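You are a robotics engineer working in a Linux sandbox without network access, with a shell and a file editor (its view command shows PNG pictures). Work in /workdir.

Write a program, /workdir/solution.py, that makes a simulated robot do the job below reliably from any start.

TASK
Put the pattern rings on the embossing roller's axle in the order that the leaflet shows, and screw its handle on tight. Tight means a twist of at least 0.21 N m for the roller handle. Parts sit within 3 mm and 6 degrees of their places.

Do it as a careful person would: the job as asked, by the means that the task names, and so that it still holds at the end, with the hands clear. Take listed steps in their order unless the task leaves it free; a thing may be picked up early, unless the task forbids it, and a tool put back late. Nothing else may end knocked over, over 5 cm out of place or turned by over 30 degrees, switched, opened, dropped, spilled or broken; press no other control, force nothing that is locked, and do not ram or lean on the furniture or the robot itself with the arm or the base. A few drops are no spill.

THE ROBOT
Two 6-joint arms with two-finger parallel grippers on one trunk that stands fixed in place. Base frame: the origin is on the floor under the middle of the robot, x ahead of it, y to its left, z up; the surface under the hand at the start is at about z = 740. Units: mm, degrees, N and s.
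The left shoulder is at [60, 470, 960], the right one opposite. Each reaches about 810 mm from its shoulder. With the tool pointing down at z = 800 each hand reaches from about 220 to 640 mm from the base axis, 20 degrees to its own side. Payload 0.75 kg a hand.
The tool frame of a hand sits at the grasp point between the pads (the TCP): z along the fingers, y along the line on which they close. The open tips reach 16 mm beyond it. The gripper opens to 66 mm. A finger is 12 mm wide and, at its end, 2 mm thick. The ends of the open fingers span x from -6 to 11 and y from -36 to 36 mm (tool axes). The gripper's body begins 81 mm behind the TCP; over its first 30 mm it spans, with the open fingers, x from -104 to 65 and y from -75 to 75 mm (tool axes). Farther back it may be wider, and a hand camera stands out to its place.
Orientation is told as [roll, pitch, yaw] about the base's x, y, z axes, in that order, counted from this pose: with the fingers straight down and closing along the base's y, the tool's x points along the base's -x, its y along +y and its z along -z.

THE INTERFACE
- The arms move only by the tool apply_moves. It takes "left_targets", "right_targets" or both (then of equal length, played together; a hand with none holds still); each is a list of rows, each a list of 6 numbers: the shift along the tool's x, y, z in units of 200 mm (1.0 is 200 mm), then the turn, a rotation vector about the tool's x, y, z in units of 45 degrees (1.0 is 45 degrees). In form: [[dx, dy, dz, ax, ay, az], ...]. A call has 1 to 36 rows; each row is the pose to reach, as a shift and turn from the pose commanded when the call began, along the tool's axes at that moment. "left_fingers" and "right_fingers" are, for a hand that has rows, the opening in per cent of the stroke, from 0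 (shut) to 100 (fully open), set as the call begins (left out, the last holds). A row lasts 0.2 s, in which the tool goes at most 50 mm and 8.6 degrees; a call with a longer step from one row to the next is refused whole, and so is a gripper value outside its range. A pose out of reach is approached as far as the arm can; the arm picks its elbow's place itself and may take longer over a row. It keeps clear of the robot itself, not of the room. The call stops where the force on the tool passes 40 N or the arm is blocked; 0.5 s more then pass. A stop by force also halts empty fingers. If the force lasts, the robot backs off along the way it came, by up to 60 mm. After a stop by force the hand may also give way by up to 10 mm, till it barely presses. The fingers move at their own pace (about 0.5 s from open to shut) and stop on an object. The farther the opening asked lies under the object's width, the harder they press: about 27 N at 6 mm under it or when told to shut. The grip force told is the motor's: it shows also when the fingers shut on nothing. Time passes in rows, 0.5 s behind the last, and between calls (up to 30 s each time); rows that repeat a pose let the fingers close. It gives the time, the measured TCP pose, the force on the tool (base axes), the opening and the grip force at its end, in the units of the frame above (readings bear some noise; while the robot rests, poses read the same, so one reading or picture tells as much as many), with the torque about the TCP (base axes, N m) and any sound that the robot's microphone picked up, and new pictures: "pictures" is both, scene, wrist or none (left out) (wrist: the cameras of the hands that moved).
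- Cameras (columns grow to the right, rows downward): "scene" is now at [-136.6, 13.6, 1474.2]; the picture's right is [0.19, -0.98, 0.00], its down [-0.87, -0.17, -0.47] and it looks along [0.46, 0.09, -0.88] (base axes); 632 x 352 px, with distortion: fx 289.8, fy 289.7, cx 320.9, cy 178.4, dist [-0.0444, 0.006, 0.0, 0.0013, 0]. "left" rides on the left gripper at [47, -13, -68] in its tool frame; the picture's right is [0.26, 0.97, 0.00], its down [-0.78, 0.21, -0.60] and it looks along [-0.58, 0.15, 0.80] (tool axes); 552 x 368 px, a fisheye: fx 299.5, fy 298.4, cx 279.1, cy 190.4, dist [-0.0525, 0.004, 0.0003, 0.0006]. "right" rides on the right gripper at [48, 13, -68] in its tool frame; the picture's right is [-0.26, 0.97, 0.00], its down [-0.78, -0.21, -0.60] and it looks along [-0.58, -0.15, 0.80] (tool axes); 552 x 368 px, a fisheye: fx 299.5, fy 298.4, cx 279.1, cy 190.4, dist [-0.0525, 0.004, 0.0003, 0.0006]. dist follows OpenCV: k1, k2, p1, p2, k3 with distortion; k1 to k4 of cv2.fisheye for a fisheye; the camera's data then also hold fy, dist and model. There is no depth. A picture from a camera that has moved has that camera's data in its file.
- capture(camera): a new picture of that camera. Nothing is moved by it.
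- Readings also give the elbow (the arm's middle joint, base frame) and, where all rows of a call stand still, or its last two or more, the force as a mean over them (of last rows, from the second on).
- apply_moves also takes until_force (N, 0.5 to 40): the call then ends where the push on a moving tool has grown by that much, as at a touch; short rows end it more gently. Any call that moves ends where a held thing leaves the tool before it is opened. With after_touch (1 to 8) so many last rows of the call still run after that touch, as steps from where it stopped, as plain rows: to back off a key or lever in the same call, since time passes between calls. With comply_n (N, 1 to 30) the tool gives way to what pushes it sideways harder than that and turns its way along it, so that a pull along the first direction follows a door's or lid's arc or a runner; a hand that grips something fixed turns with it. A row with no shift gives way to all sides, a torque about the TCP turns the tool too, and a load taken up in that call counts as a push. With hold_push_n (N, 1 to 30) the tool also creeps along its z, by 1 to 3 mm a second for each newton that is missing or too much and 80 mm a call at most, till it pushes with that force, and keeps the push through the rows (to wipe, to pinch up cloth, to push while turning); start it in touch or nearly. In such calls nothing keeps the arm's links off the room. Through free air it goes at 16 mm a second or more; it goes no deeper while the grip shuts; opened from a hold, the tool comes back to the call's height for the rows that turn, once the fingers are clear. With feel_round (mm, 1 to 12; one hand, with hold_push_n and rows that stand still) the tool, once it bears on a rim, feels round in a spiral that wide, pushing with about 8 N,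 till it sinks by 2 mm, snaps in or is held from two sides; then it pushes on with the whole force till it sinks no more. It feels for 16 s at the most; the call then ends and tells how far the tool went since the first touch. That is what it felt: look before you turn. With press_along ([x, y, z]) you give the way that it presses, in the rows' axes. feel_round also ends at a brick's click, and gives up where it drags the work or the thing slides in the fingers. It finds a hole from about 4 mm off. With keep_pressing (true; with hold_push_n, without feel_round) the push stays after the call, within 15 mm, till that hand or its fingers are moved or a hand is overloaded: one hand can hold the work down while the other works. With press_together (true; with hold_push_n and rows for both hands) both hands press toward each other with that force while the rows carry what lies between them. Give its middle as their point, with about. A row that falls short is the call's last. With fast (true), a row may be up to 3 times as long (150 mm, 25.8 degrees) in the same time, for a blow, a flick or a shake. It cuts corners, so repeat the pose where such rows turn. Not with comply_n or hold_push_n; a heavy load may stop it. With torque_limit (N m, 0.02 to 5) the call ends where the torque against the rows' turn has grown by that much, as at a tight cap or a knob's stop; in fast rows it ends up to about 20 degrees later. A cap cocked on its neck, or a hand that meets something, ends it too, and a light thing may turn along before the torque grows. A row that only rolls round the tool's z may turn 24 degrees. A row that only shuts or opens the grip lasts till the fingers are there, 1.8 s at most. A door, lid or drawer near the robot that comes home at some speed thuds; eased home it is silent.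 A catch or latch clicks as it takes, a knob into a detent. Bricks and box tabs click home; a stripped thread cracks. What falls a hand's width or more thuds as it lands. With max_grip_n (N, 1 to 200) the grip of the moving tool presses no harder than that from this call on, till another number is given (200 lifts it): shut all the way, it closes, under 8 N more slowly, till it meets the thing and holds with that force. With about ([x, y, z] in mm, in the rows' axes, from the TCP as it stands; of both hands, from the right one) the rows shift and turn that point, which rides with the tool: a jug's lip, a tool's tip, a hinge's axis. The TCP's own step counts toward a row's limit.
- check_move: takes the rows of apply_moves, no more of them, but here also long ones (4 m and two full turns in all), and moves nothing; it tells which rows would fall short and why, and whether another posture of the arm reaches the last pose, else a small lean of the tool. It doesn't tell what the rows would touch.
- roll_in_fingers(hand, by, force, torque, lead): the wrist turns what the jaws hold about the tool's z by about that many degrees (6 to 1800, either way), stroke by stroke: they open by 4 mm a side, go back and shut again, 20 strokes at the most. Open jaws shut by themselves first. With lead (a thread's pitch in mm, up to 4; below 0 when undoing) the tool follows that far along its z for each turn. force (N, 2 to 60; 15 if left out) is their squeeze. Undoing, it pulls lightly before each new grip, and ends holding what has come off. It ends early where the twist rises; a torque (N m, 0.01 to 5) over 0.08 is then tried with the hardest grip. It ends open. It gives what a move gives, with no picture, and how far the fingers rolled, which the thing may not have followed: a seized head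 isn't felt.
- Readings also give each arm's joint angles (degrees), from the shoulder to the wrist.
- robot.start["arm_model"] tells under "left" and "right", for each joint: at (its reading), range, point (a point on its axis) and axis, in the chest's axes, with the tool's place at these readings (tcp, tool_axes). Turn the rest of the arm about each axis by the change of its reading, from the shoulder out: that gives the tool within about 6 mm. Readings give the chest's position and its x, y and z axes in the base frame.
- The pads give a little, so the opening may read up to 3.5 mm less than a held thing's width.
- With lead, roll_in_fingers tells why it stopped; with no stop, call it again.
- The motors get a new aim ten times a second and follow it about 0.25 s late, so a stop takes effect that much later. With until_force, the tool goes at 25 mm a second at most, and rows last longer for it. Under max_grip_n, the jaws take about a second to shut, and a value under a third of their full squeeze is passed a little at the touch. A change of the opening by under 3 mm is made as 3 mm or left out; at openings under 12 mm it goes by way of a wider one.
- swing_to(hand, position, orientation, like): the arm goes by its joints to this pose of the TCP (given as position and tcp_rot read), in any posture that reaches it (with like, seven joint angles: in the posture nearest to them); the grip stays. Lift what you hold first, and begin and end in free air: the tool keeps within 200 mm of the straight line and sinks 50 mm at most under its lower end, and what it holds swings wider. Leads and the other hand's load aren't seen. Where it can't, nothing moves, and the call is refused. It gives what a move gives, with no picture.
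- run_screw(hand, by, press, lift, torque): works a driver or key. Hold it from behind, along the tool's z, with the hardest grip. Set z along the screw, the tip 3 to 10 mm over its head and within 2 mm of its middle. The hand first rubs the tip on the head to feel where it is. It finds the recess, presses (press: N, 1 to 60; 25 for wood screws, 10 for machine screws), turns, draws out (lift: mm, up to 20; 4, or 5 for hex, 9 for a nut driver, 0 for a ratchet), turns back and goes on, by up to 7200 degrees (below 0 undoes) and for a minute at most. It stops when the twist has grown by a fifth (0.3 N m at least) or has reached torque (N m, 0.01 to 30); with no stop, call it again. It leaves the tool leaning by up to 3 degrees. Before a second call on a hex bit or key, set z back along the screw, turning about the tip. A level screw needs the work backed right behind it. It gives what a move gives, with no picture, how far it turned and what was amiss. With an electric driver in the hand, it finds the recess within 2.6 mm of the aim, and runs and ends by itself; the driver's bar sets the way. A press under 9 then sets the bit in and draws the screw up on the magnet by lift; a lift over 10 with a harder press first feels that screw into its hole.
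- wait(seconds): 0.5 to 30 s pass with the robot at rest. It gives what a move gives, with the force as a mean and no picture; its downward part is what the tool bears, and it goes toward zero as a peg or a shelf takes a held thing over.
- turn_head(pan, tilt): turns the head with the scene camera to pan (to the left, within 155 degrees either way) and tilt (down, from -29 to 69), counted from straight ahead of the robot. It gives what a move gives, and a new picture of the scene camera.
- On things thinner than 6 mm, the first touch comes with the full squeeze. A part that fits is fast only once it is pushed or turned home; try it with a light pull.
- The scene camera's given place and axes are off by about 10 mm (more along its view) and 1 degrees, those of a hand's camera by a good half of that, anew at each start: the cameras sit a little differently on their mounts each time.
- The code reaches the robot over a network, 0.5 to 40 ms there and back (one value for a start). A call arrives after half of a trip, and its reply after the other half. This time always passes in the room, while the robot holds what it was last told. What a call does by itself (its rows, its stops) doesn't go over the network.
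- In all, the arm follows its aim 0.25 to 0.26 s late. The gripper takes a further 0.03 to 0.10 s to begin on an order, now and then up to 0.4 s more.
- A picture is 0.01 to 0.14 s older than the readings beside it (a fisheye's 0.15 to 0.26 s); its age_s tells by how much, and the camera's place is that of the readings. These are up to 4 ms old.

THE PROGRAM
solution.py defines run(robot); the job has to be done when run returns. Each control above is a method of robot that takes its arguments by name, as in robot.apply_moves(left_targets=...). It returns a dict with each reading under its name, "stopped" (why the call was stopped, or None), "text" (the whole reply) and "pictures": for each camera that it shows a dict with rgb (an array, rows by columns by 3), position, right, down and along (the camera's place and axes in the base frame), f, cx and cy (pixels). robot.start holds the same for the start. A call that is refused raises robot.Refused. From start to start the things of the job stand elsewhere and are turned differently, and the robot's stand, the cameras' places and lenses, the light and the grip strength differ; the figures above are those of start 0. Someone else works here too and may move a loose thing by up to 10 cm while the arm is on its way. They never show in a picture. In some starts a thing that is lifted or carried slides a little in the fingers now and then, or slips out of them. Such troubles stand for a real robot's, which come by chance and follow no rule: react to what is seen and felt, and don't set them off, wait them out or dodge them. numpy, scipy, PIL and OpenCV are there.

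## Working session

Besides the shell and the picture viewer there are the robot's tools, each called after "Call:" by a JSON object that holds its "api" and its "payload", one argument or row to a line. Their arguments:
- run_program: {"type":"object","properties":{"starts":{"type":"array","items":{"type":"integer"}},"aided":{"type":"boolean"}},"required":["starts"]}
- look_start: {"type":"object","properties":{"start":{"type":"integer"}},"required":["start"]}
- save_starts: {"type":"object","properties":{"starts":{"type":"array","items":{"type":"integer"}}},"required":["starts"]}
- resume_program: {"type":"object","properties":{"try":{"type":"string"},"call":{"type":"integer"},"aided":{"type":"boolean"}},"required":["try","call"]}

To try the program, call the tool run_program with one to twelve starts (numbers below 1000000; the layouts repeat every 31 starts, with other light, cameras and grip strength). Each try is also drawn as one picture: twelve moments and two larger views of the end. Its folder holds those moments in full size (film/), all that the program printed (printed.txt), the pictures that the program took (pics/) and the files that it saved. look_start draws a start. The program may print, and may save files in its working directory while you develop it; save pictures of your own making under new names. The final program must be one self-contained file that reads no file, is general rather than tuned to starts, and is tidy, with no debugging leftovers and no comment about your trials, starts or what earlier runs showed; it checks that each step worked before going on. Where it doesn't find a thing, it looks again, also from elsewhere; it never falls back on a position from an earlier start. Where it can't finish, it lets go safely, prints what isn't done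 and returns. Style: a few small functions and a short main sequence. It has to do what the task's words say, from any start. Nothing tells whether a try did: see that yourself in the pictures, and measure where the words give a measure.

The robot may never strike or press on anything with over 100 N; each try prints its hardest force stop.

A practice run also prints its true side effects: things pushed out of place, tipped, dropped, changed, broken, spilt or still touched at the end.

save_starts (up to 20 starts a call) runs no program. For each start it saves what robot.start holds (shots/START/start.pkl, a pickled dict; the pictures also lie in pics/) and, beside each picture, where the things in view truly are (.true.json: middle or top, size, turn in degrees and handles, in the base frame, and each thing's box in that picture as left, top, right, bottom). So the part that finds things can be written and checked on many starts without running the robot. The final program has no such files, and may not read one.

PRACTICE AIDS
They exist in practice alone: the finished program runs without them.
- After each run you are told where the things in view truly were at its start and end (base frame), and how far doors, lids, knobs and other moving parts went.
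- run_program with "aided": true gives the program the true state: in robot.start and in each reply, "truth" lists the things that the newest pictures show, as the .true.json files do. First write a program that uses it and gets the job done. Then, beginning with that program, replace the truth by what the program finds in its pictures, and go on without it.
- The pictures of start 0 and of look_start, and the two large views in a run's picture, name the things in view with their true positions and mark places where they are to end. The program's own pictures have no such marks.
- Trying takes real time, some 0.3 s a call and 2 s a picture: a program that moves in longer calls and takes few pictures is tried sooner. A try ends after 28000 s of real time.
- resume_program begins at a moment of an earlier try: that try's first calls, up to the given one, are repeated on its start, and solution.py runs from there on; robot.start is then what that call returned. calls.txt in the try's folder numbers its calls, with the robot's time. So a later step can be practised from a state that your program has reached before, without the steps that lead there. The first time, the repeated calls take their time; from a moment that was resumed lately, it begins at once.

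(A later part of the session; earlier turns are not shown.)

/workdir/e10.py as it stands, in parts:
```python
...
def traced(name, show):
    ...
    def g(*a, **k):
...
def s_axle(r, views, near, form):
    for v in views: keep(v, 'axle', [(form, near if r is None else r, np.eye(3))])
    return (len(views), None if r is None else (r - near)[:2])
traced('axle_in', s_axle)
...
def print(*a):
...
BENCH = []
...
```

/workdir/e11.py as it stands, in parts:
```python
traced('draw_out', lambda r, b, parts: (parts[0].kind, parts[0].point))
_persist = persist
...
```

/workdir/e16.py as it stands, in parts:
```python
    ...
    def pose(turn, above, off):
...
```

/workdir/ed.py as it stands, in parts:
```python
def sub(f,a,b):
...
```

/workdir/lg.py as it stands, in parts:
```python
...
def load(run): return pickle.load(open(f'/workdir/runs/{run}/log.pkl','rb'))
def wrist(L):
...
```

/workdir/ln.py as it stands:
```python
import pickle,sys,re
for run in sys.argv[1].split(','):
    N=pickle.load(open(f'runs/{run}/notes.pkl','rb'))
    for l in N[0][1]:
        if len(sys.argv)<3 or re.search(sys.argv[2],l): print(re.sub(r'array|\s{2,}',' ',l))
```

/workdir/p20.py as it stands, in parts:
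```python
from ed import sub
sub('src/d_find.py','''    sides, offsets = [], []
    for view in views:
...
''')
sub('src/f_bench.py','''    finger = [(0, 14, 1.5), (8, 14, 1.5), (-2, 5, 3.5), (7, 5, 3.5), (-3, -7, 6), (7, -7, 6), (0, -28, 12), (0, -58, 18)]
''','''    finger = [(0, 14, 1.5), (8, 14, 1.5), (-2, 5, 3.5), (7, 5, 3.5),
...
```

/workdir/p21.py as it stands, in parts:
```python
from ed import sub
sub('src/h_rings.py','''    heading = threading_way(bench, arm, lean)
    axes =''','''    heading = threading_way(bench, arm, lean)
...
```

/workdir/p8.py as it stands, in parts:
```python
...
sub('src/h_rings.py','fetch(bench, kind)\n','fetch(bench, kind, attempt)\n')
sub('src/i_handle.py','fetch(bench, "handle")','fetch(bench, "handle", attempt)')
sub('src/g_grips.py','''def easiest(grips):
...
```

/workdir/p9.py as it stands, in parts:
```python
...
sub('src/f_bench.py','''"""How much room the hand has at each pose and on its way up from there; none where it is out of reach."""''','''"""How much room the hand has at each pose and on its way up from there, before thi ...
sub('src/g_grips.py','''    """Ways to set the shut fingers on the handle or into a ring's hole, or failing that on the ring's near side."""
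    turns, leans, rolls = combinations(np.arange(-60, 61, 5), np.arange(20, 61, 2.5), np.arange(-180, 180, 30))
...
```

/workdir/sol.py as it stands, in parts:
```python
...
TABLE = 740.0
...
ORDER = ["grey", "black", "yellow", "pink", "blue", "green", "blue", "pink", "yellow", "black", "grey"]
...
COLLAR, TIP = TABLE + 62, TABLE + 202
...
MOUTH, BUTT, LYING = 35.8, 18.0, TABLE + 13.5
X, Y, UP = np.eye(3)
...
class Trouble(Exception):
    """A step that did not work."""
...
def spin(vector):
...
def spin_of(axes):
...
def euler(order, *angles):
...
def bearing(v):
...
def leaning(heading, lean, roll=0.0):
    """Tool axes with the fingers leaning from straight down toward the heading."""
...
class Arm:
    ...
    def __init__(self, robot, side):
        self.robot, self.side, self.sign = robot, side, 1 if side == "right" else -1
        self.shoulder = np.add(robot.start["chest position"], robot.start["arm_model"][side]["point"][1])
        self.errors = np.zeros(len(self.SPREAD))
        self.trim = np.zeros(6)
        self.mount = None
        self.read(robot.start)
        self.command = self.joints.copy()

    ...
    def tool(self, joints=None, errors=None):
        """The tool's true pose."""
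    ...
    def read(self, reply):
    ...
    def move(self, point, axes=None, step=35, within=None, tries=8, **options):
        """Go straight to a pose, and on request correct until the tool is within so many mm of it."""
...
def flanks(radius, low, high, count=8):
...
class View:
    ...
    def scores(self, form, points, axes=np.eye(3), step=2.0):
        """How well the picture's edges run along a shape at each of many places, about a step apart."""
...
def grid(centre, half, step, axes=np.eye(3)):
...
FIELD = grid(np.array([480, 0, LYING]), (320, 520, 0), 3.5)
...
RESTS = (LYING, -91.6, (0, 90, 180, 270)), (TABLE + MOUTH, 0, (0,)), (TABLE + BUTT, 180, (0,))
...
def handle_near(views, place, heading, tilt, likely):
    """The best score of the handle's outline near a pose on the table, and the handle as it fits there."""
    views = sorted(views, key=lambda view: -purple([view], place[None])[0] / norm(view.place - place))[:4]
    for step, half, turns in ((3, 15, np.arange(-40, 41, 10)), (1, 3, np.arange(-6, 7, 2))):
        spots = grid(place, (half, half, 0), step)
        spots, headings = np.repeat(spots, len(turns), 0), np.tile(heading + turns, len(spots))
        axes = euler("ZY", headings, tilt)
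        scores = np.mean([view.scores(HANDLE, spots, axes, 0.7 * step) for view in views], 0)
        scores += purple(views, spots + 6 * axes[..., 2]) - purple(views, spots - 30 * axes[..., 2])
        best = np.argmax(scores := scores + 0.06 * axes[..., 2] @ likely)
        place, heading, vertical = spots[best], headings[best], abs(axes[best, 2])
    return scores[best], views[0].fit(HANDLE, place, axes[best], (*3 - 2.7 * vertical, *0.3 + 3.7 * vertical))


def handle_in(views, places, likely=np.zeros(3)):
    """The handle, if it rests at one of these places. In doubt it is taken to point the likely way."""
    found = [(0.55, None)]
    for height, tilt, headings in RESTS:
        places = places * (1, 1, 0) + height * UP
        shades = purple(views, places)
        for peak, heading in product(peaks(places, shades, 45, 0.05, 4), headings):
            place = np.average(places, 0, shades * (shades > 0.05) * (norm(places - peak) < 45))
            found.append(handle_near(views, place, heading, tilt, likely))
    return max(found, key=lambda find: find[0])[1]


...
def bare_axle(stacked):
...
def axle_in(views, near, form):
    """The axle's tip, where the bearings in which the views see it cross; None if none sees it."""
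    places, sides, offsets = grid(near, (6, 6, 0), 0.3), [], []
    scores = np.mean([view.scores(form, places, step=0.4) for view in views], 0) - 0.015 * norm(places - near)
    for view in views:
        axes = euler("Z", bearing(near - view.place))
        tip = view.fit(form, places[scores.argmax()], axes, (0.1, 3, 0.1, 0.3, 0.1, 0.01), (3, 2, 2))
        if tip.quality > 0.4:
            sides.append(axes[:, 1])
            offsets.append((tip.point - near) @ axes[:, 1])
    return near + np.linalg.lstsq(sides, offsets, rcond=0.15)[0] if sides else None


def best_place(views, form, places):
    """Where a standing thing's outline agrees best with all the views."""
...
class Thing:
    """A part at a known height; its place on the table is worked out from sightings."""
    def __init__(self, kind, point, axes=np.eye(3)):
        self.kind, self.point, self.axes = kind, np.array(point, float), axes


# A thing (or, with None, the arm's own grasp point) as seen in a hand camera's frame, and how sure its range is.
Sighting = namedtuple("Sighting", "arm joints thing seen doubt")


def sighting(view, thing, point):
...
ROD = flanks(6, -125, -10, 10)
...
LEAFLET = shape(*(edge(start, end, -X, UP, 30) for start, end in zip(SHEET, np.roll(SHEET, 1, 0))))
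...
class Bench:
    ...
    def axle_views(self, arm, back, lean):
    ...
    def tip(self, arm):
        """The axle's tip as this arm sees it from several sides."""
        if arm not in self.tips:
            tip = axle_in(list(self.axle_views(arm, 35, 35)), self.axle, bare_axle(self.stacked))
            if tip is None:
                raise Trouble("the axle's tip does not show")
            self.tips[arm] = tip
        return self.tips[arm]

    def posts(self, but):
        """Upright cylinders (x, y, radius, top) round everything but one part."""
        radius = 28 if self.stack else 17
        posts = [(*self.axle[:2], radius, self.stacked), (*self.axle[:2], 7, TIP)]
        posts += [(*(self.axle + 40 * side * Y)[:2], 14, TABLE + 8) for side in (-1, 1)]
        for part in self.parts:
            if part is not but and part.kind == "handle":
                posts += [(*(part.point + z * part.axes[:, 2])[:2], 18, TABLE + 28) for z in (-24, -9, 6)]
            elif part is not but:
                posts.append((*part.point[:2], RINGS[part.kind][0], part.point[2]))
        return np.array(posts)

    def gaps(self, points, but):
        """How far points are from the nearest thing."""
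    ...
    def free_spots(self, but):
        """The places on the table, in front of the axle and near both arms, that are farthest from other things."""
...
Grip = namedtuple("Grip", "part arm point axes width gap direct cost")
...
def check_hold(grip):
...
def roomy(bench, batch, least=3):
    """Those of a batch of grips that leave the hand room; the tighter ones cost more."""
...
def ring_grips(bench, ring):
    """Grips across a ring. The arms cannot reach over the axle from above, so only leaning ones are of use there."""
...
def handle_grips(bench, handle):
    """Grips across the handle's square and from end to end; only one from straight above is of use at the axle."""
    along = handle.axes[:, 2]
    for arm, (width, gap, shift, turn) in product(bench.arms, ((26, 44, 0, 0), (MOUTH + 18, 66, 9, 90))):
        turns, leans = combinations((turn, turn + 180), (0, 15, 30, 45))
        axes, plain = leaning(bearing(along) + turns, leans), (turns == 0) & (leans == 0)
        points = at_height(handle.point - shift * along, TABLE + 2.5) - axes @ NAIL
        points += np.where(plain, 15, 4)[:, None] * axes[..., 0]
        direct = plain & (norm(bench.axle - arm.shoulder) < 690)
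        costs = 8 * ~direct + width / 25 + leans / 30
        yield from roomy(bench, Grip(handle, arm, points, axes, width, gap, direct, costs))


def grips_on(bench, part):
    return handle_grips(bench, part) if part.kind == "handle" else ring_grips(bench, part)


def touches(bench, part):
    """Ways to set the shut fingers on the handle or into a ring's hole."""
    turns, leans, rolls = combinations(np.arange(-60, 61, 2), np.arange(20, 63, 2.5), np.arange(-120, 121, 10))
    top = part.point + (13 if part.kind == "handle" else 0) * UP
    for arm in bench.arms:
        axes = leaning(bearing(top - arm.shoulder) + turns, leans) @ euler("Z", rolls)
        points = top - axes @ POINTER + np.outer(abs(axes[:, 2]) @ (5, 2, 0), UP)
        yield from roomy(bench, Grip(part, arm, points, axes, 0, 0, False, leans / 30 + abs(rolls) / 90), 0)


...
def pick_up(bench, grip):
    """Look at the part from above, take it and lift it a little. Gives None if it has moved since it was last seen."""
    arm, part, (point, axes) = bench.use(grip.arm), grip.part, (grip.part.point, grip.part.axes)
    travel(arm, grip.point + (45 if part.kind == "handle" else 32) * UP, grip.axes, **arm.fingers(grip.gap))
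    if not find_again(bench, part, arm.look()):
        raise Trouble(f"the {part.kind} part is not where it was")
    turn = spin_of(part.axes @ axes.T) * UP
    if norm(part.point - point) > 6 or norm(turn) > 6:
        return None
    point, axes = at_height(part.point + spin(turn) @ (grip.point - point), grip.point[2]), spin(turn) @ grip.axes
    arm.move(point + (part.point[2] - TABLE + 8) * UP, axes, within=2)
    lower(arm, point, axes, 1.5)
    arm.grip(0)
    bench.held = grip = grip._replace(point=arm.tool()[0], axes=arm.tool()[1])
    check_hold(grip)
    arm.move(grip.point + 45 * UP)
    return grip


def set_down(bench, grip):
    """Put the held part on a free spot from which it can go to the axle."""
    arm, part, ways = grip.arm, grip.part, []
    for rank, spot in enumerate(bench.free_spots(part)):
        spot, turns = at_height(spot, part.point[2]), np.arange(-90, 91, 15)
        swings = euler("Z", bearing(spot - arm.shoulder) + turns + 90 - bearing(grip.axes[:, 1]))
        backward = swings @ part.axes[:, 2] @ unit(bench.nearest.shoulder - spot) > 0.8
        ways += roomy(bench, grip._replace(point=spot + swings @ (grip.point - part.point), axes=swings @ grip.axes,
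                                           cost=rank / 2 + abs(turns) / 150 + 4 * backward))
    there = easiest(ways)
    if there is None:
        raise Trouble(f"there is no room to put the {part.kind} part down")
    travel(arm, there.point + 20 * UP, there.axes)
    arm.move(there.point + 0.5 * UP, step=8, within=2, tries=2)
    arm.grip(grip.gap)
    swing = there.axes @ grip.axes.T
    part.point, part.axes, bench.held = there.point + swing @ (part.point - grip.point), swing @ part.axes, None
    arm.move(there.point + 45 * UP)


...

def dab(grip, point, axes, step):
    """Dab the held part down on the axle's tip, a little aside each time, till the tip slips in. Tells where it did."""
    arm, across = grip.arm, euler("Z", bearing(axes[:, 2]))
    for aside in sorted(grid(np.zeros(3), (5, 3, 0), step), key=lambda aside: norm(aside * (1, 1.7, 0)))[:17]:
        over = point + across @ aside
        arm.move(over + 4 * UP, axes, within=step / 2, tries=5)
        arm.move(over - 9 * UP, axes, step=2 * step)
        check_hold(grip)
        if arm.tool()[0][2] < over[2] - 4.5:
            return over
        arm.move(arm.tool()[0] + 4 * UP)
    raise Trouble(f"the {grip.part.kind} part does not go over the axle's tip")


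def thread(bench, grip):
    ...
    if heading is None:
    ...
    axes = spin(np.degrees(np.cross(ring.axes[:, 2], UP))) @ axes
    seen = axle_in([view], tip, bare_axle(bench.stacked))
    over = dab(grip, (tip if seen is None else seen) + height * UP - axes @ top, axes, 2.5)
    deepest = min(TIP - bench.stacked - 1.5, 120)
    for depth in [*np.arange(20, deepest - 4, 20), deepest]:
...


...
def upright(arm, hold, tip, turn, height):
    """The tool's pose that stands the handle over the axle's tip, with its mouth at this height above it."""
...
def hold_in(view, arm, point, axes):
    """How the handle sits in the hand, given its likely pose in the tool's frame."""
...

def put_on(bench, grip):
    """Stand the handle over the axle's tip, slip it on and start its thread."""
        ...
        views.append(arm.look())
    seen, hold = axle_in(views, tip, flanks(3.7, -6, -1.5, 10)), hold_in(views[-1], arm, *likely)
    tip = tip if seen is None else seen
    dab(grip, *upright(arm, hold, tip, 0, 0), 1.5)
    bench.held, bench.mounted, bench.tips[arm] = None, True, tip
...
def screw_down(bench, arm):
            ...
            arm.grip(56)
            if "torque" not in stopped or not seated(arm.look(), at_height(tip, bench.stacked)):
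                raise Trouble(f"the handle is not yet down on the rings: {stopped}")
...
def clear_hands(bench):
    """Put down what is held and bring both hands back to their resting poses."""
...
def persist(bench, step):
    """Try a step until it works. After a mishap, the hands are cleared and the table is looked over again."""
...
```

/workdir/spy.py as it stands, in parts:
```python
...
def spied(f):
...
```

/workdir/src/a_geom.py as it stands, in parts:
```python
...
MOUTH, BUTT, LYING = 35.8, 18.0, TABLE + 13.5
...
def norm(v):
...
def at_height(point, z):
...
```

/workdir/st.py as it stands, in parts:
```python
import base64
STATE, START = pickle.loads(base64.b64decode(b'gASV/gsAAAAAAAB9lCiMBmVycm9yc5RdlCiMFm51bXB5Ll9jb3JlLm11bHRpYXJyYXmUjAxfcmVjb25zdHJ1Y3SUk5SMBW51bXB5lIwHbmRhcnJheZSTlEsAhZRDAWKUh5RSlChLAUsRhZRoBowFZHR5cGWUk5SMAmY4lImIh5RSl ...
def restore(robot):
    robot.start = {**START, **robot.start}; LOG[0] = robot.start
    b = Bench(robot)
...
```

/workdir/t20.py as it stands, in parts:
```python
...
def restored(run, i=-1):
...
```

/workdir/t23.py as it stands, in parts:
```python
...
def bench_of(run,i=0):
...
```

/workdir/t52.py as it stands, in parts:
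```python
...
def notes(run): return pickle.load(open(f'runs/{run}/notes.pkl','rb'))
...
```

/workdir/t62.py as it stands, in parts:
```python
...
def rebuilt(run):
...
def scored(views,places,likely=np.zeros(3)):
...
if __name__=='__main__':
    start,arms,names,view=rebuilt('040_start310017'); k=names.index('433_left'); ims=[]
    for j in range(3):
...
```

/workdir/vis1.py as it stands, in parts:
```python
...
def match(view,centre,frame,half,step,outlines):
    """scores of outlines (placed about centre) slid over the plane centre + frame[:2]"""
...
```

View /workdir/v/a.png

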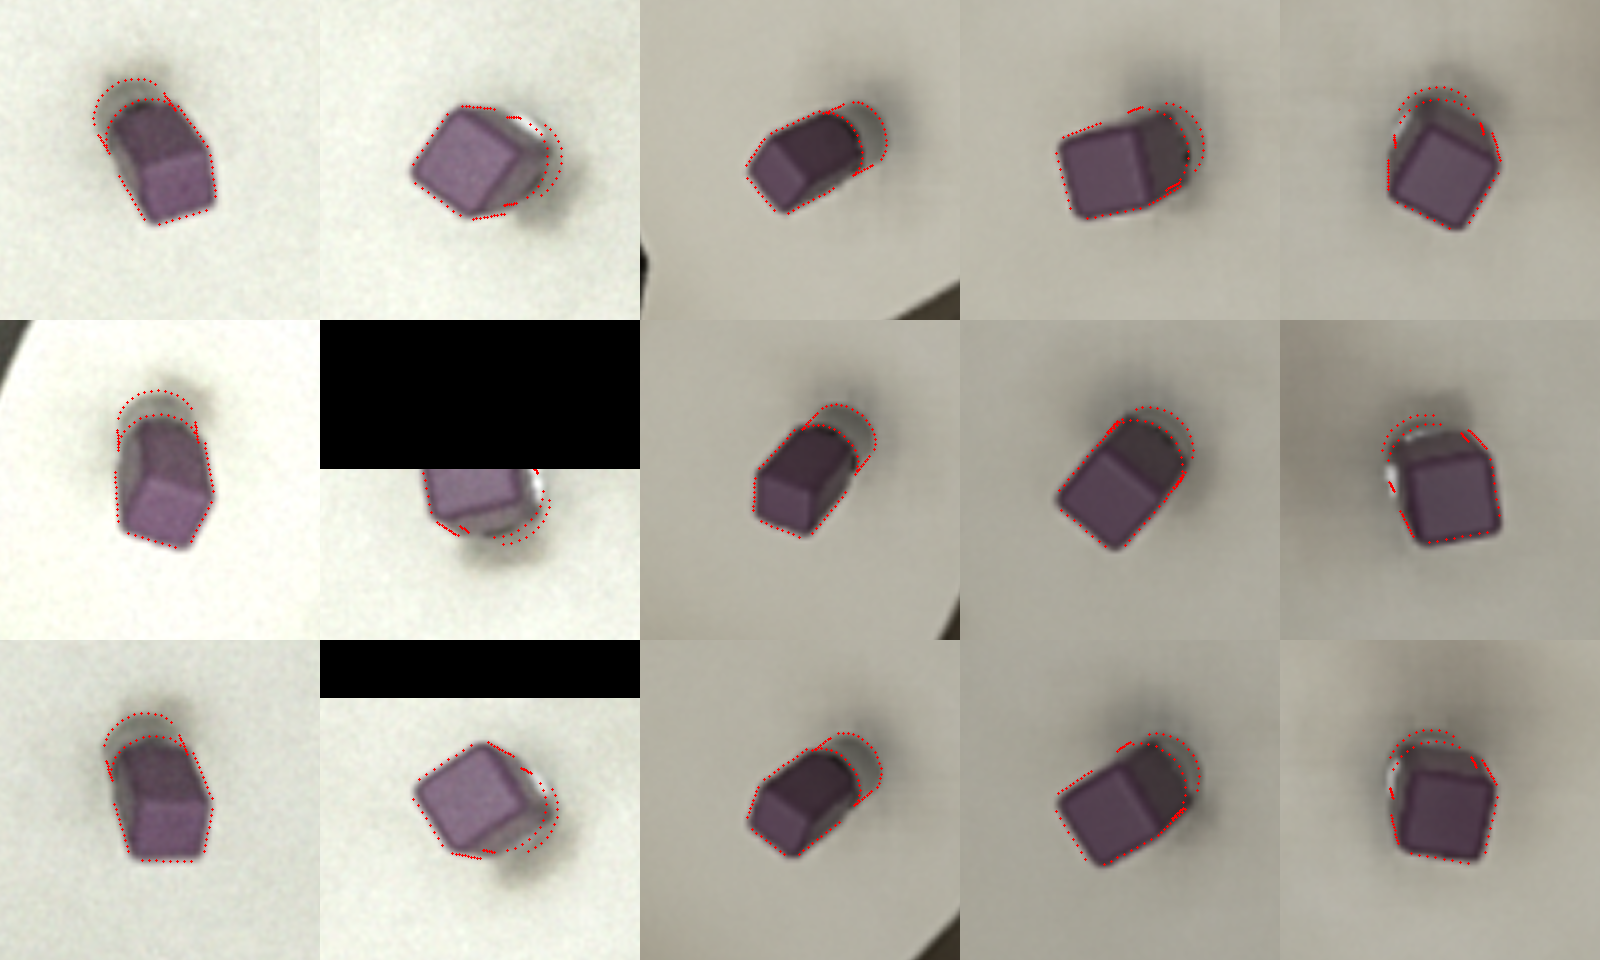

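```bash
cd /workdir && nproc && cat > t63.py <<'EOF'
from t62 import *
from t20 import restored
import re,multiprocessing as mp
def job(d):
    run=d[5:]; lines=pickle.load(open(d+'/notes.pkl','rb'))[0][1]
    L,S,arms,view=restored(run,0)
    idx=[i for i,r,c,p in wrist(L) if i][:12]; V=[view(i) for i in idx]
    o=scored(V,FIELD); s=f'{run} survey {[round(x[0],2) for x in o]}'
    h=[p for p in S['parts'] if p[0]=='handle'][0]
    if norm(o[0][1].point-h[1])>2: s+=' MOVED'
    for l in lines:
        m=re.match(r"\[(\d+)-(\d+)\] pick_up \('handle",l)
        if m:
            i=[i for i in range(int(m[1]),int(m[2])) if L[i].get('pictures')][0]; v=view(i)
            o=scored([v],grid(at_height(v.tool[0],LYING),(130,130,0),3.5)); s+=f' | {i} {[round(x[0],2) for x in o]}'
            if max(o[1][0],o[2][0])>o[0][0]-0.05: s+=' CLOSE'
    return s
if __name__=='__main__':
    cv2.setNumThreads(1)
    with mp.Pool(4) as P:
        for s in P.imap(job,sorted(glob.glob('runs/03[689]_*')+glob.glob('runs/041_*'))): print(s,flush=True)
EOF
OMP_NUM_THREADS=1 timeout 570 python3 t63.py
```

```text
2
036_start126 survey [0.84, 0.51, 0.31] | 318 [0.79, 0.48, 0.4] | 336 [0.68, 0.3, 0.35]
036_start75 survey [0.99, 0.53, 0.38] | 332 [0.85, 0.47, 0.42] | 501 [0.7, 0.47, 0.38]
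036_start76 survey [0.81, 0.55, 0.33] | 319 [0.76, 0.45, 0.35] | 340 [0.73, 0.46, 0.42]
036_start77 survey [0.83, 0.55, 0.47] | 299 [0.76, 0.46, 0.4]
036_start78 survey [0.78, 0.56, 0.43] | 316 [0.96, 0.55, 0.4] | 335 [0.68, 0.52, 0.26]
036_start79 survey [0.9, 0.55, 0.44] | 305 [0.72, 0.48, 0.4] | 310 [0.8, 0.46, 0.44] | 331 [0.85, 0.44, 0.43]
036_start80 survey [0.93, 0.55, 0.44] | 316 [0.64, 0.37, 0.41]
036_start81 survey [0.88, 0.52, 0.37] | 361 [0.74, 0.48, 0.45]
036_start82 survey [0.86, 0.47, 0.41] | 336 [0.91, 0.53, 0.42] | 358 [0.86, 0.45, 0.31]
036_start83 survey [0.97, 0.54, 0.42] | 328 [0.85, 0.43, 0.35] | 350 [0.71, 0.45, 0.41]
036_start84 survey [0.87, 0.55, 0.44] | 313 [0.83, 0.47, 0.4]
036_start98 survey [0.91, 0.54, 0.43] | 316 [0.78, 0.42, 0.4]
038_start116 survey [0.74, 0.5, 0.42] | 322 [0.78, 0.44, 0.31]
038_start117 survey [0.83, 0.52, 0.45] | 372 [0.86, 0.51, 0.37]
038_start120 survey [0.61, 0.57, 0.46] | 324 [0.81, 0.55, 0.35] | 340 [0.62, 0.52, 0.43]
038_start157 survey [0.86, 0.49, 0.41] | 340 [0.77, 0.44, 0.39] | 359 [0.75, 0.44, 0.41]
038_start87 survey [0.84, 0.56, 0.44] | 303 [0.74, 0.55, 0.48]
038_start88 survey [0.87, 0.51, 0.33] | 325 [0.72, 0.43, 0.39]
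038_start90 survey [0.91, 0.57, 0.43] | 331 [0.66, 0.53, 0.52]
038_start91 survey [0.79, 0.51, 0.43] | 306 [0.79, 0.51, 0.44]
038_start92 survey [0.89, 0.52, 0.43] | 372 [0.74, 0.52, 0.45]
038_start94 survey [0.98, 0.54, 0.37] | 308 [0.8, 0.5, 0.35]
038_start96 survey [0.84, 0.55, 0.43] | 313 [0.88, 0.51, 0.37] | 379 [0.75, 0.32, 0.33]
038_start97 survey [0.85, 0.52, 0.4] | 355 [0.77, 0.63, 0.52]
039_start191 survey [0.9, 0.53, 0.42] | 334 [0.8, 0.51, 0.44]
039_start192 survey [0.88, 0.53, 0.45] | 322 [0.84, 0.47, 0.44]
039_start193 survey [0.86, 0.53, 0.4] | 301 [0.88, 0.45, 0.52] | 323 [0.71, 0.42, 0.33]
039_start194 survey [0.91, 0.52, 0.33] | 344 [0.77, 0.5, 0.44]
039_start195 survey [0.81, 0.57, 0.42] | 302 [0.89, 0.39, 0.5] | 307 [0.95, 0.51, 0.45] | 324 [0.9, 0.5, 0.42]
039_start196 survey [0.85, 0.55, 0.45] | 320 [0.74, 0.46, 0.37]
039_start197 survey [0.88, 0.44, 0.31] | 386 [0.75, 0.41, 0.37]
039_start198 survey [0.92, 0.54, 0.39] | 308 [0.9, 0.53, 0.28] | 326 [0.72, 0.53, 0.44]
039_start199 survey [0.99, 0.48, 0.42] | 323 [0.84, 0.5, 0.43]
039_start200 survey [0.82, 0.51, 0.32] | 340 [0.87, 0.47, 0.39] | 358 [0.77, 0.48, 0.29]
039_start201 survey [0.85, 0.52, 0.43] | 298 [0.74, 0.48, 0.35]
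039_start202 survey [0.79, 0.52, 0.43] | 308 [0.96, 0.51, 0.34] | 327 [0.69, 0.6, 0.37]
041_start310017 survey [0.78, 0.55, 0.39] | 311 [0.79, 0.53, 0.46] | 333 [0.73, 0.43, 0.48]
041_start310021 survey [0.98, 0.53, 0.43] | 319 [0.79, 0.51, 0.39] | 340 [0.69, 0.51, 0.47]
```

```bash
cd /workdir && python3 - <<'EOF'
from ed import sub
sub('src/d_find.py','''        best = np.argmax(scores := scores + 0.06 * axes[..., 2] @ likely)
        place, heading, vertical = spots[best], headings[best], abs(axes[best, 2])
''','''        scores += 0.06 * axes[..., 2] @ likely - 0.08 * abs(axes[..., 2, 2])
        best = scores.argmax()
        place, heading, vertical = spots[best], headings[best], abs(axes[best, 2])
''')
sub('src/d_find.py','''In doubt it is taken to point the likely way."""''','''In doubt it is taken to lie, and to point the likely way."""''')
sub('src/d_find.py','''    """The axle's tip, where the bearings in which the views see it cross; None if none sees it."""''','''    """The axle's tip, where the bearings in which the views see it cross."""''')
sub('src/d_find.py','''    return near + np.linalg.lstsq(sides, offsets, rcond=0.15)[0] if sides else None
''','''    if not sides:
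        raise Trouble("the axle's tip does not show")
    return near + np.linalg.lstsq(sides, offsets, rcond=0.15)[0]
''')
sub('src/f_bench.py','''            tip = axle_in(list(self.axle_views(arm, 35, 35)), self.axle, bare_axle(self.stacked))
            if tip is None:
                raise Trouble("the axle's tip does not show")
            self.tips[arm] = tip
''','''            self.tips[arm] = axle_in(list(self.axle_views(arm, 35, 35)), self.axle, bare_axle(self.stacked))
''')
sub('src/f_bench.py','''                posts += [(*(part.point + z * part.axes[:, 2])[:2], 18, TABLE + 28) for z in (-24, -9, 6)]
''','''                posts += [(x, y, 18, z + 15) for x, y, z in part.point + np.outer((-24, -9, 6), part.axes[:, 2])]
''')
sub('src/e_world.py','''        self.kind, self.point, self.axes = kind, np.array(point, float), axes

''','''        self.kind, self.point, self.axes = kind, np.array(point, float), axes

    @property
    def on_end(self):
        return self.kind == "handle" and abs(self.axes[2, 2]) > 0.5

''')
sub('src/g_grips.py','(MOUTH + 18, 66, 9, 90)','(MOUTH + BUTT, 66, 9, 90)')
sub('src/g_grips.py','''def grips_on(bench, part):
    return handle_grips(bench, part) if part.kind == "handle" else ring_grips(bench, part)
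''','''def tipping_grips(bench, handle):
    """Grips on the handle as it stands on end, leaning so far that the hand can tip it over and lay it down."""
    axes = leaning(bearing(handle.axes[:, 0]) + np.arange(0, 360, 90), 45)
    for arm in bench.arms:
        yield from roomy(bench, Grip(handle, arm, handle.point - 4 * axes[..., 2], axes, 26, 50, False, 0))


def grips_on(bench, part):
    return (tipping_grips if part.on_end else handle_grips if part.kind == "handle" else ring_grips)(bench, part)
''')
sub('src/g_grips.py','''    top = part.point + (13 if part.kind == "handle" else 0) * UP
''','''    top = at_height(part.point, TABLE + (MOUTH + BUTT if part.on_end else 26.5)) if part.kind == "handle" else part.point
''')
sub('src/h_rings.py','''    turn = spin_of(part.axes @ axes.T) * UP
    if norm(part.point - point) > 6 or norm(turn) > 6:
        return None
    point, axes = at_height(part.point + spin(turn) @ (grip.point - point), grip.point[2]), spin(turn) @ grip.axes
''','''    turn = spin_of(part.axes @ axes.T)
    if norm(part.point - point) > 6 or norm(turn) > 6:
        return None
    swing = spin(turn * UP)
    point, axes = at_height(part.point + swing @ (grip.point - point), grip.point[2]), swing @ grip.axes
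''')
sub('src/h_rings.py','''    arm, part, ways = grip.arm, grip.part, []
    for rank, spot in enumerate(bench.free_spots(part)):
        spot, turns = at_height(spot, part.point[2]), np.arange(-90, 91, 15)
        swings = euler("Z", bearing(spot - arm.shoulder) + turns + 90 - bearing(grip.axes[:, 1]))
''','''    arm, part, ways = grip.arm, grip.part, []
    height, tipping = (LYING, spin(90 * grip.axes[:, 1])) if part.on_end else (part.point[2], np.eye(3))
    for rank, spot in enumerate(bench.free_spots(part)):
        spot, turns = at_height(spot, height), np.arange(-90, 91, 15)
        swings = euler("Z", bearing(spot - arm.shoulder) + turns + 90 - bearing(grip.axes[:, 1])) @ tipping
''')
sub('src/h_rings.py','''    """Put the held part on a free spot from which it can go to the axle."""''','''    """Lay the held part on a free spot from which it can go to the axle."""''')
sub('src/h_rings.py','''def dab(grip, point, axes, step):
    """Dab the held part down on the axle's tip, a little aside each time, till the tip slips in. Tells where it did."""
    arm, across = grip.arm, euler("Z", bearing(axes[:, 2]))
    for aside in sorted(grid(np.zeros(3), (5, 3, 0), step), key=lambda aside: norm(aside * (1, 1.7, 0)))[:17]:
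        over = point + across @ aside
        arm.move(over + 4 * UP, axes, within=step / 2, tries=5)
        arm.move(over - 9 * UP, axes, step=2 * step)
        check_hold(grip)
        if arm.tool()[0][2] < over[2] - 4.5:
            return over
        arm.move(arm.tool()[0] + 4 * UP)
''','''def sink(grip, point, axes, step):
    """Press the held part lightly down through a pose. Tells how far below that pose it gets."""
    grip.arm.move(point + 4 * UP, axes, within=step / 2, tries=5)
    grip.arm.move(point - 9 * UP, axes, step=2 * step)
    check_hold(grip)
    return point[2] - grip.arm.tool()[0][2]


def dab(grip, point, axes, step):
    """Dab the held part down on the axle's tip, a little aside each time, till the tip slips in. Tells where it did."""
    for aside in sorted(grid(np.zeros(3), (5, 3, 0), step), key=lambda aside: norm(aside * (1, 1.7, 0)))[:17]:
        over = point + euler("Z", bearing(axes[:, 2])) @ aside
        if sink(grip, over, axes, step) > 4.5:
            return over
        grip.arm.move(grip.arm.tool()[0] + 4 * UP)
''')
sub('src/h_rings.py','''    seen = axle_in([view], tip, bare_axle(bench.stacked))
    over = dab(grip, (tip if seen is None else seen) + height * UP - axes @ top, axes, 2.5)
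''','''    over = dab(grip, axle_in([view], tip, bare_axle(bench.stacked)) + height * UP - axes @ top, axes, 2.5)
''')
sub('src/i_handle.py','''    seen, hold = axle_in(views, tip, flanks(3.7, -6, -1.5, 10)), hold_in(views[-1], arm, *likely)
    tip = tip if seen is None else seen
''','''    tip, hold = axle_in(views, tip, flanks(3.7, -6, -1.5, 10)), hold_in(views[-1], arm, *likely)
    tip = feel_tip(grip, hold, tip)
''')
sub('src/i_handle.py','''def put_on(bench, grip):''','''def feel_tip(grip, hold, tip):
    """The axle's tip at the height at which the handle's face, beside its thread, comes to rest on it."""
    point, axes = upright(grip.arm, hold, tip, 0, 3)
    height = 3 - sink(grip, point + 6 * axes[:, 1], axes, 2.5)
    grip.arm.move(grip.arm.tool()[0] + 4 * UP)
    return tip + height * UP


def put_on(bench, grip):''')
sub('src/i_handle.py','at_height(tip, bench.stacked))','tip - (TIP - bench.stacked) * UP)')
EOF
OUT=sol.py ./build.sh; awk 'length>120' sol.py; cat > t64.py <<'EOF'
from t23 import *
rng=np.random.default_rng(0)
for run in ('041_start310017','041_start310021','039_start191'):
    L,S,arms,view,b=bench_of(run); b.stack=list(ORDER)
    for a in b.arms: a.read(L[-1])
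    ok=0;n=0;miss=[]
    for k in range(60):
        h,t,_=RESTS[1+k%2]; p=np.array([rng.uniform(230,b.axle[0]+20),rng.uniform(-260,260),h])
        part=Thing('handle',p,euler('ZY',rng.uniform(-45,45),t)); b.parts=[part]
        if b.gaps(p[None],part)[0]<20: continue
        n+=1; G=sorted(grips_on(b,part),key=lambda g:g.cost); good=[]
        for grip in G:
            arm=grip.arm; ways=[]; height,tipping=LYING,spin(90*grip.axes[:,1])
            for rank, spot in enumerate(b.free_spots(part)):
                spot, turns = at_height(spot, height), np.arange(-90, 91, 15)
                swings = euler("Z", bearing(spot - arm.shoulder) + turns + 90 - bearing(grip.axes[:, 1])) @ tipping
                ways += roomy(b, grip._replace(point=spot + swings @ (grip.point - part.point), axes=swings @ grip.axes,cost=0))
            good.append(len(ways))
        if G and good[0]: ok+=1
        else: miss.append((p.round().tolist(),good))
    print(run,b.axle,ok,n,miss[:8],good)
EOF
python3 t64.py
```

```text
    top = at_height(part.point, TABLE + (MOUTH + BUTT if part.on_end else 26.5)) if part.kind == "handle" else part.point
041_start310017 [485. -90. 942.] 53 55 [([438.0, 7.0, 776.0], []), ([474.0, -143.0, 776.0], [])] [3, 3]
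041_start310021 [447.5   7.5 942. ] 48 50 [([248.0, -12.0, 758.0], []), ([248.0, -132.0, 758.0], [])] [2]
039_start191 [442.5  65.  942. ] 55 57 [([448.0, -58.0, 776.0], []), ([263.0, -253.0, 776.0], [])] [3, 3, 3, 3]
```

```bash
cd /workdir && python3 - <<'EOF'
from ed import sub
sub('src/g_grips.py','''    top = at_height(part.point, TABLE + (MOUTH + BUTT if part.on_end else 26.5)) if part.kind == "handle" else part.point
''','''    top = part.point + (max(13, BUTT * part.axes[2, 2], -MOUTH * part.axes[2, 2]) if part.kind == "handle" else 0) * UP
''')
sub('src/h_rings.py','np.arange(-90, 91, 15)','np.arange(-120, 121, 15)')
sub('src/i_handle.py','point + 6 * axes[:, 1]','point + 7 * axes[:, 1]')
sub('e11.py','''traced('draw_out',''','''traced('feel_tip', lambda r, g, h, t: round(r[2] - t[2], 1) or '0')
traced('draw_out',''')
sub('e10.py',"return (len(views), None if r is None else (r - near)[:2])","return (len(views), (r - near)[:2])")
EOF
sed -i 's/np.arange(-90, 91, 15)/np.arange(-120, 121, 15)/' t64.py; OUT=sol.py ./build.sh; awk 'length>120' sol.py; python3 t64.py
cat > t65.py <<'EOF'
from t62 import *
import base64
start,arms,names,view=rebuilt('040_start310017'); V=[view(n) for n in names[4:16]]
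axle=best_place(V, ROD, grid(np.array([480, 0, TIP]), (200, 300, 0), 2.5)); leaf=best_place(V, LEAFLET, grid(at_height(axle, TABLE) + 170 * X, (100, 150, 0), 2.5)); print(axle,leaf)
A=list(arms.values())
S=dict(errors=[a.errors for a in A],mounts=[a.mount for a in A],command=[a.command for a in A],parts=[],axle=axle,leaflet=leaf,tips={},stack=list(ORDER))
st={k:v for k,v in start.items() if k in('arm_model','chest position')}
src=open('st.py').read(); a=src.index('b64decode(')+10; b=src.index('))\ndef restore')
open('st.py','w').write(src[:a]+repr(base64.b64encode(pickle.dumps((S,st))))+src[b:])
EOF
python3 t65.py; sed -n 420,432p runs/040_start310017/calls.txt
cat > e24.py <<'EOF'
def job(robot):
    b = restore(robot); BENCH.append(b)
    for a in b.arms: a.command = a.joints.copy(); a.swing(a.joints)
    persist(b, add_handle); clear_hands(b)
run = spied(job)
EOF
./build.sh spy.py e10.py e11.py st.py e24.py
```

```text
041_start310017 [485. -90. 942.] 53 55 [([438.0, 7.0, 776.0], []), ([474.0, -143.0, 776.0], [])] [12, 12]
041_start310021 [447.5   7.5 942. ] 48 50 [([248.0, -12.0, 758.0], []), ([248.0, -132.0, 758.0], [])] [10]
039_start191 [442.5  65.  942. ] 55 57 [([448.0, -58.0, 776.0], []), ([263.0, -253.0, 776.0], [])] [11, 12, 12, 12]
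[485.  -92.5 942. ] [ 647.5 -107.5  740. ]
420 763.1 s apply_moves
421 764.0 s apply_moves
422 764.8 s swing_to
423 768.9 s apply_moves
424 769.6 s swing_to
425 774.6 s apply_moves
426 775.4 s apply_moves
427 778.5 s apply_moves
428 779.2 s apply_moves
429 782.8 s apply_moves
430 786.5 s apply_moves
431 787.3 s apply_moves
432 790.1 s apply_moves
```

Call:
{"api": "resume_program", "payload": {
  "try": "040_start310017",
  "call": 424
}}

```text
start 310017: the program ran to its end; ended at 1215 s after 182 calls; force stops 0; side effects: none; picture: runs/043_start310017/film.png
truly, at the start (base frame, mm): guide ring middle [494.0, 117.0, 744.0], turned 67.0 degrees; spacer ring middle [499.0, -191.0, 745.0], turned -159.0 degrees; fluted ring middle [420.0, -104.0, 744.0], turned -166.0 degrees; ribbed ring middle [400.0, 13.0, 747.0], turned 167.0 degrees; beaded ring middle [323.0, 38.0, 745.0], turned 103.0 degrees; quilted ring middle [579.0, -136.0, 751.0], turned -73.0 degrees; beaded ring middle [570.0, -399.0, 745.0], turned 59.0 degrees; ribbed ring middle [350.0, 124.0, 747.0], turned 140.0 degrees; fluted ring middle [434.0, -299.0, 744.0], turned 10.0 degrees; spacer ring middle [336.0, -114.0, 745.0], turned 170.0 degrees; guide ring middle [333.0, -332.0, 744.0], turned 97.0 degrees; roller handle middle [551.0, -41.0, 754.0], turned 135.0 degrees; roller axle middle [490.0, -90.0, 845.0], turned -90.0 degrees; sugar rose middle [342.0, 360.0, 781.0], turned -90.0 degrees; heart topper middle [394.0, 385.0, 796.0], turned -90.0 degrees; short pillar middle [446.0, 360.0, 796.0], turned -90.0 degrees
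truly, at the end (base frame, mm): guide ring middle [491.0, -90.0, 925.0], turned 71.0 degrees; fluted ring middle [490.0, -90.0, 825.0], turned -153.0 degrees; ribbed ring middle [491.0, -89.0, 837.0], turned 170.0 degrees; beaded ring middle [491.0, -90.0, 850.0], turned 83.0 degrees; quilted ring middle [491.0, -89.0, 866.0], turned -105.0 degrees; beaded ring middle [491.0, -90.0, 882.0], turned 115.0 degrees; ribbed ring middle [491.0, -90.0, 894.0], turned 117.0 degrees; fluted ring middle [491.0, -90.0, 906.0], turned 52.0 degrees; spacer ring middle [491.0, -90.0, 916.0], turned 177.0 degrees; guide ring middle [490.0, -90.0, 806.0], turned 141.0 degrees; roller handle middle [490.0, -90.0, 957.0], turned -67.0 degrees; heart topper middle [394.0, 385.0, 796.0], turned -90.0 degrees; sugar rose middle [342.0, 410.0, 781.0], turned -90.0 degrees; sugar rose middle [342.0, 360.0, 781.0], turned -90.0 degrees; sugar rose middle [342.0, 460.0, 781.0], turned -90.0 degrees; sugar rose middle [342.0, 510.0, 781.0], turned -90.0 degrees
truly, parts that move: pink macaron box right front ear turns from 90 (shut) to 0 (open) degrees: -0 at the start, -0 to -0 on the way, -0 at the end; pink macaron box inner wall turns from 90 (shut) to 0 (open) degrees: 0 at the start, 0 to 0 on the way, 0 at the end; pink macaron box wall top turns from 90 (shut) to 0 (open) degrees: -0 at the start, -0 to -0 on the way, -0 at the end; pink macaron box front wall turns from 90 (shut) to 0 (open) degrees: -0 at the start, -0 to -0 on the way, -0 at the end; pink macaron box left front ear turns from 90 (shut) to 0 (open) degrees: -0 at the start, -0 to -0 on the way, -0 at the end
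[3] Trying again: no handle part shows on the table
```

```bash
cd /workdir && python3 ln.py 043_start310017
```

```text
[3] Trying again: no handle part shows on the table
[41-51] pick_up ('handle', 'right', False, -10.0, 'lean', 45, 'shift',  ([0.76, 1.09]), 'w', 25.1)
[51-59] set_down ('handle',  ([285. , 10. , 753.5]))
[68-68] axle_in (3,  ([4.54, 1.53]))
[68-71] pick_up ('handle', 'right', True, -9.0, 'lean', 0, 'shift', None, 'w', 43.9)
[72-78] pick_up ('handle', 'right', True, -9.0, 'lean', 0, 'shift',  ([-0.08, -0.86]), 'w', 25.1)
[83-83] handle_at ( ([ 1.38, 0.3 , -0.29]),  ([ 0.06, 0.88, -0. ]), 0.82)
[91-91] axle_in (3,  ([-4.75, -2.11]))
[91-91] handle_at ( ([1.24, 0.31, 0.25]),  ([ 0.08, 1.05, -0. ]), 0.84)
[91-95] feel_tip -0.1
[95-101] dab ('handle',  ([0., 0., 0.]), -7.4)
[172-172] seated (True, [0, 0, 11, 15, 19, 19, 20, 20, 19, 19])
```

View /workdir/runs/043_start310017/film.png

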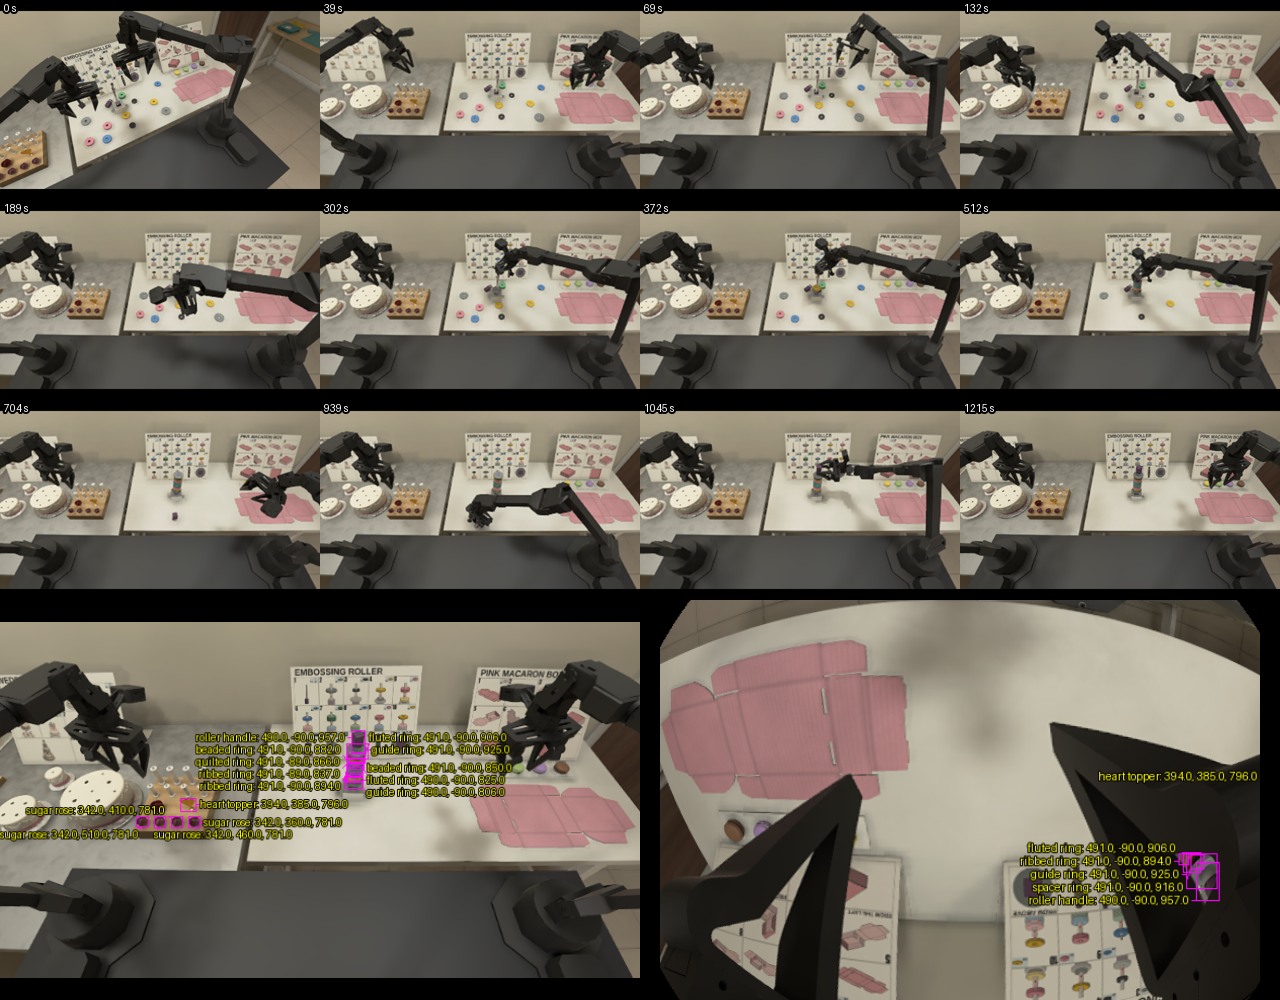

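```bash
cd /workdir && cat vn.py; python3 vn.py 043_start310017 axle
```

```text
from dv import *
def notes(run): return pickle.load(open(f'runs/{run}/notes.pkl','rb'))
def draw(L,n,z=1.3,w=200,h=150):
    name,i,side,place,axes,items=n; v=View(L[i]['pictures'][side],place,axes)
    return overlay(v,[(Shape(*f),p,a) for f,p,a in items],z,(items[0][1],w,h),f'{name} {i}')
if __name__=='__main__':
    run=sys.argv[1]; L=load(run); N=[n for n in notes(run) if n[0] in sys.argv[2].split(',')]
    if len(sys.argv)>3: N=[n for n in N if int(sys.argv[3])<=n[1]<=int(sys.argv[4])]
    montage([draw(L,n) for n in N[:12]],'v/a.png',4,1)
```

View /workdir/v/a.png

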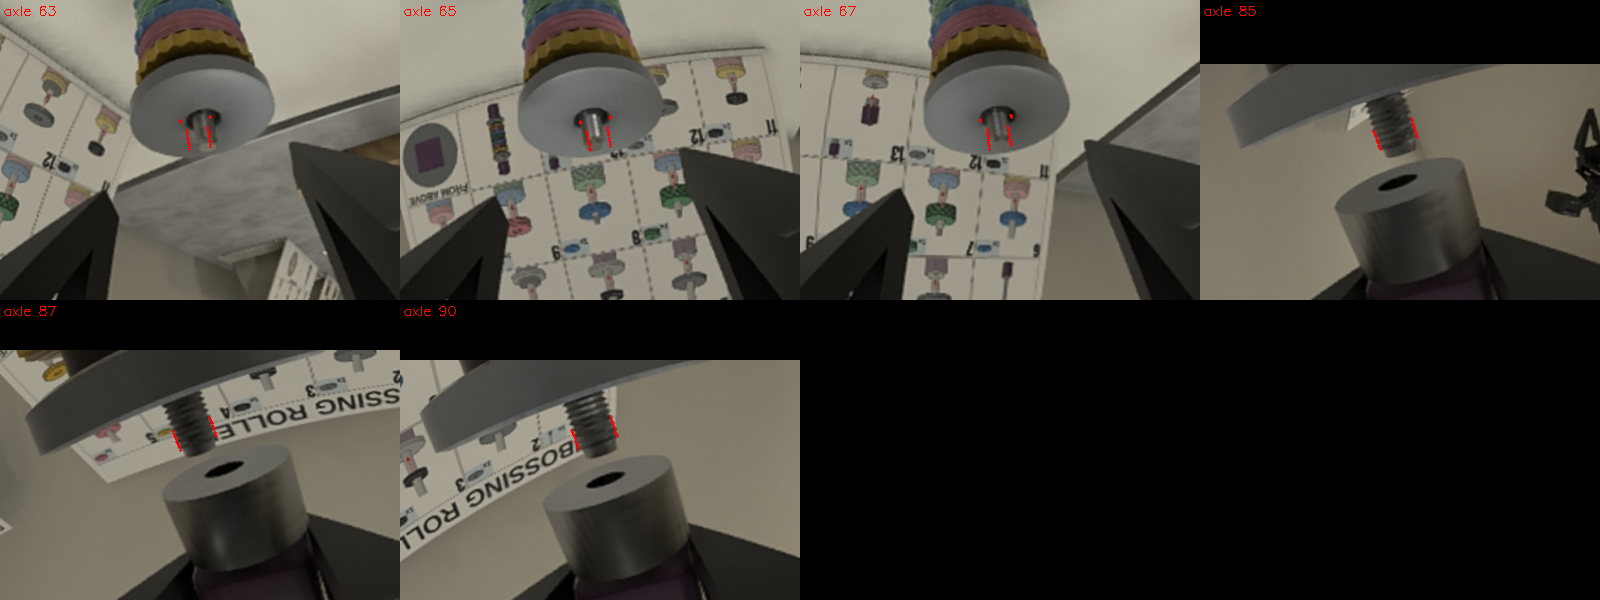

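```bash
cd /workdir && cat > t66.py <<'EOF'
import pickle,glob,numpy as np
np.set_printoptions(precision=1,suppress=True)
for d in sorted(glob.glob('runs/03[4689]_*')+glob.glob('runs/041_*')):
    try: S=[n[2] for n in pickle.load(open(d+'/notes.pkl','rb')) if n[0]=='state']; a,b=S[-2],S[-1]
    except Exception: continue
    for k,t in b['tips'].items():
        if k not in a['tips'] or np.any(a['tips'][k]!=t): print(d[5:],k,(t-b['axle'])[:2],(t-a['tips'][k])[:2] if k in a['tips'] else 'NEW',end=' | ')
EOF
python3 t66.py
```

```text
034_start62 right [-0.2  0.6] [0.6 0.6] | 034_start63 right [-0.7 -1.6] [-1.1 -0.2] | 034_start65 right [-1.7 -4.2] [-0.5 -1.7] | 034_start68 right [-0.8 -1.2] [-0.5 -0.1] | 034_start69 right [-0.8  0. ] [-0.5 -0.7] | 034_start70 right [-1.6 -5.1] [-2.3 -3.5] | 034_start71 right [ 1.  -0.3] [-0.3  0.1] | 034_start72 right [-0.8 -1.1] [-0.5 -1.2] | 034_start73 left [-1.   1.4] [-1.2  0.5] | 034_start74 left [0.2 0.2] [-0.7  0.8] | 036_start126 left [0.4 1.5] [-0.6  0.6] | 036_start75 left [1.4 0.2] [0.5 0.1] | 036_start76 left [-0.5  2.6] [-0.4  0.8] | 036_start77 right [ 0.3 -2. ] [-0.4 -0.6] | 036_start78 right [-1.1 -0. ] [-0.2 -0. ] | 036_start79 right [-1.  -3.2] [-1.3 -0.4] | 036_start80 right [-0.2 -0.4] [0.2 0.6] | 036_start81 right [ 0.5 -0.8] [-0.7 -1.2] | 036_start82 left [0.6 2.3] [0.3 0.9] | 036_start83 left [-2.4 -1.2] [-0.5 -0.1] | 036_start84 right [-0.9  0.7] [-0.4  0.3] | 036_start98 right [-0.4  0.3] [-0.2  0.4] | 038_start116 right [-1.  -1.9] [-0.3 -0.4] | 038_start117 right [-0.1  0.3] [ 0.  -0.1] | 038_start120 right [-1.2 -0.1] [-0.4 -0.5] | 038_start157 left [-1.4  1. ] [-1.   0.4] | 038_start87 right [-0.5  0.8] [-0.6 -0.1] | 038_start88 right [ 0.3 -0.2] [0.1 0.4] | 038_start90 right [0.8 0.2] [-0.7 -0.5] | 038_start91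 right [1.1 1.7] [0.7 0.9] | 038_start92 right [ 0.8 -1.5] [0.3 0.1] | 038_start94 right [-1.9 -0.7] [-0.5  0.1] | 038_start96 left [-0.9  0.1] [-0.5  1. ] | 038_start97 right [-1.4 -0.9] [-0.2  0. ] | 039_start191 right [-1.2 -0.5] [-0.3  1. ] | 039_start192 right [-0.3  1.1] [0.3 0.6] | 039_start193 right [-0.6 -0.3] [-0.9 -0.9] | 039_start194 right [-0.1 -4.8] [-1.7 -3.8] | 039_start195 right [-0.8  1.9] [-0.7  0.4] | 039_start196 right [-1.8 -1.6] [-0.8 -1.1] | 039_start197 left [ 0.7 -0.8] [ 1.  -0.5] | 039_start198 left [ 0.3 -0.5] [-0.2  0.5] | 039_start199 left [1.7 1.1] [-0.1  0.1] | 039_start200 left [ 0.2 -0.4] [-1.2  0.3] | 039_start201 right [-2.7 -0.2] [-0.8 -0.2] | 039_start202 right [-2.  -0.3] [-0.1 -0.1] | 041_start310017 right [-1.4 -1.7] [-0.6 -0.1] | 041_start310021 left [0.1 1.4] [-0.6 -0.2] | 
```

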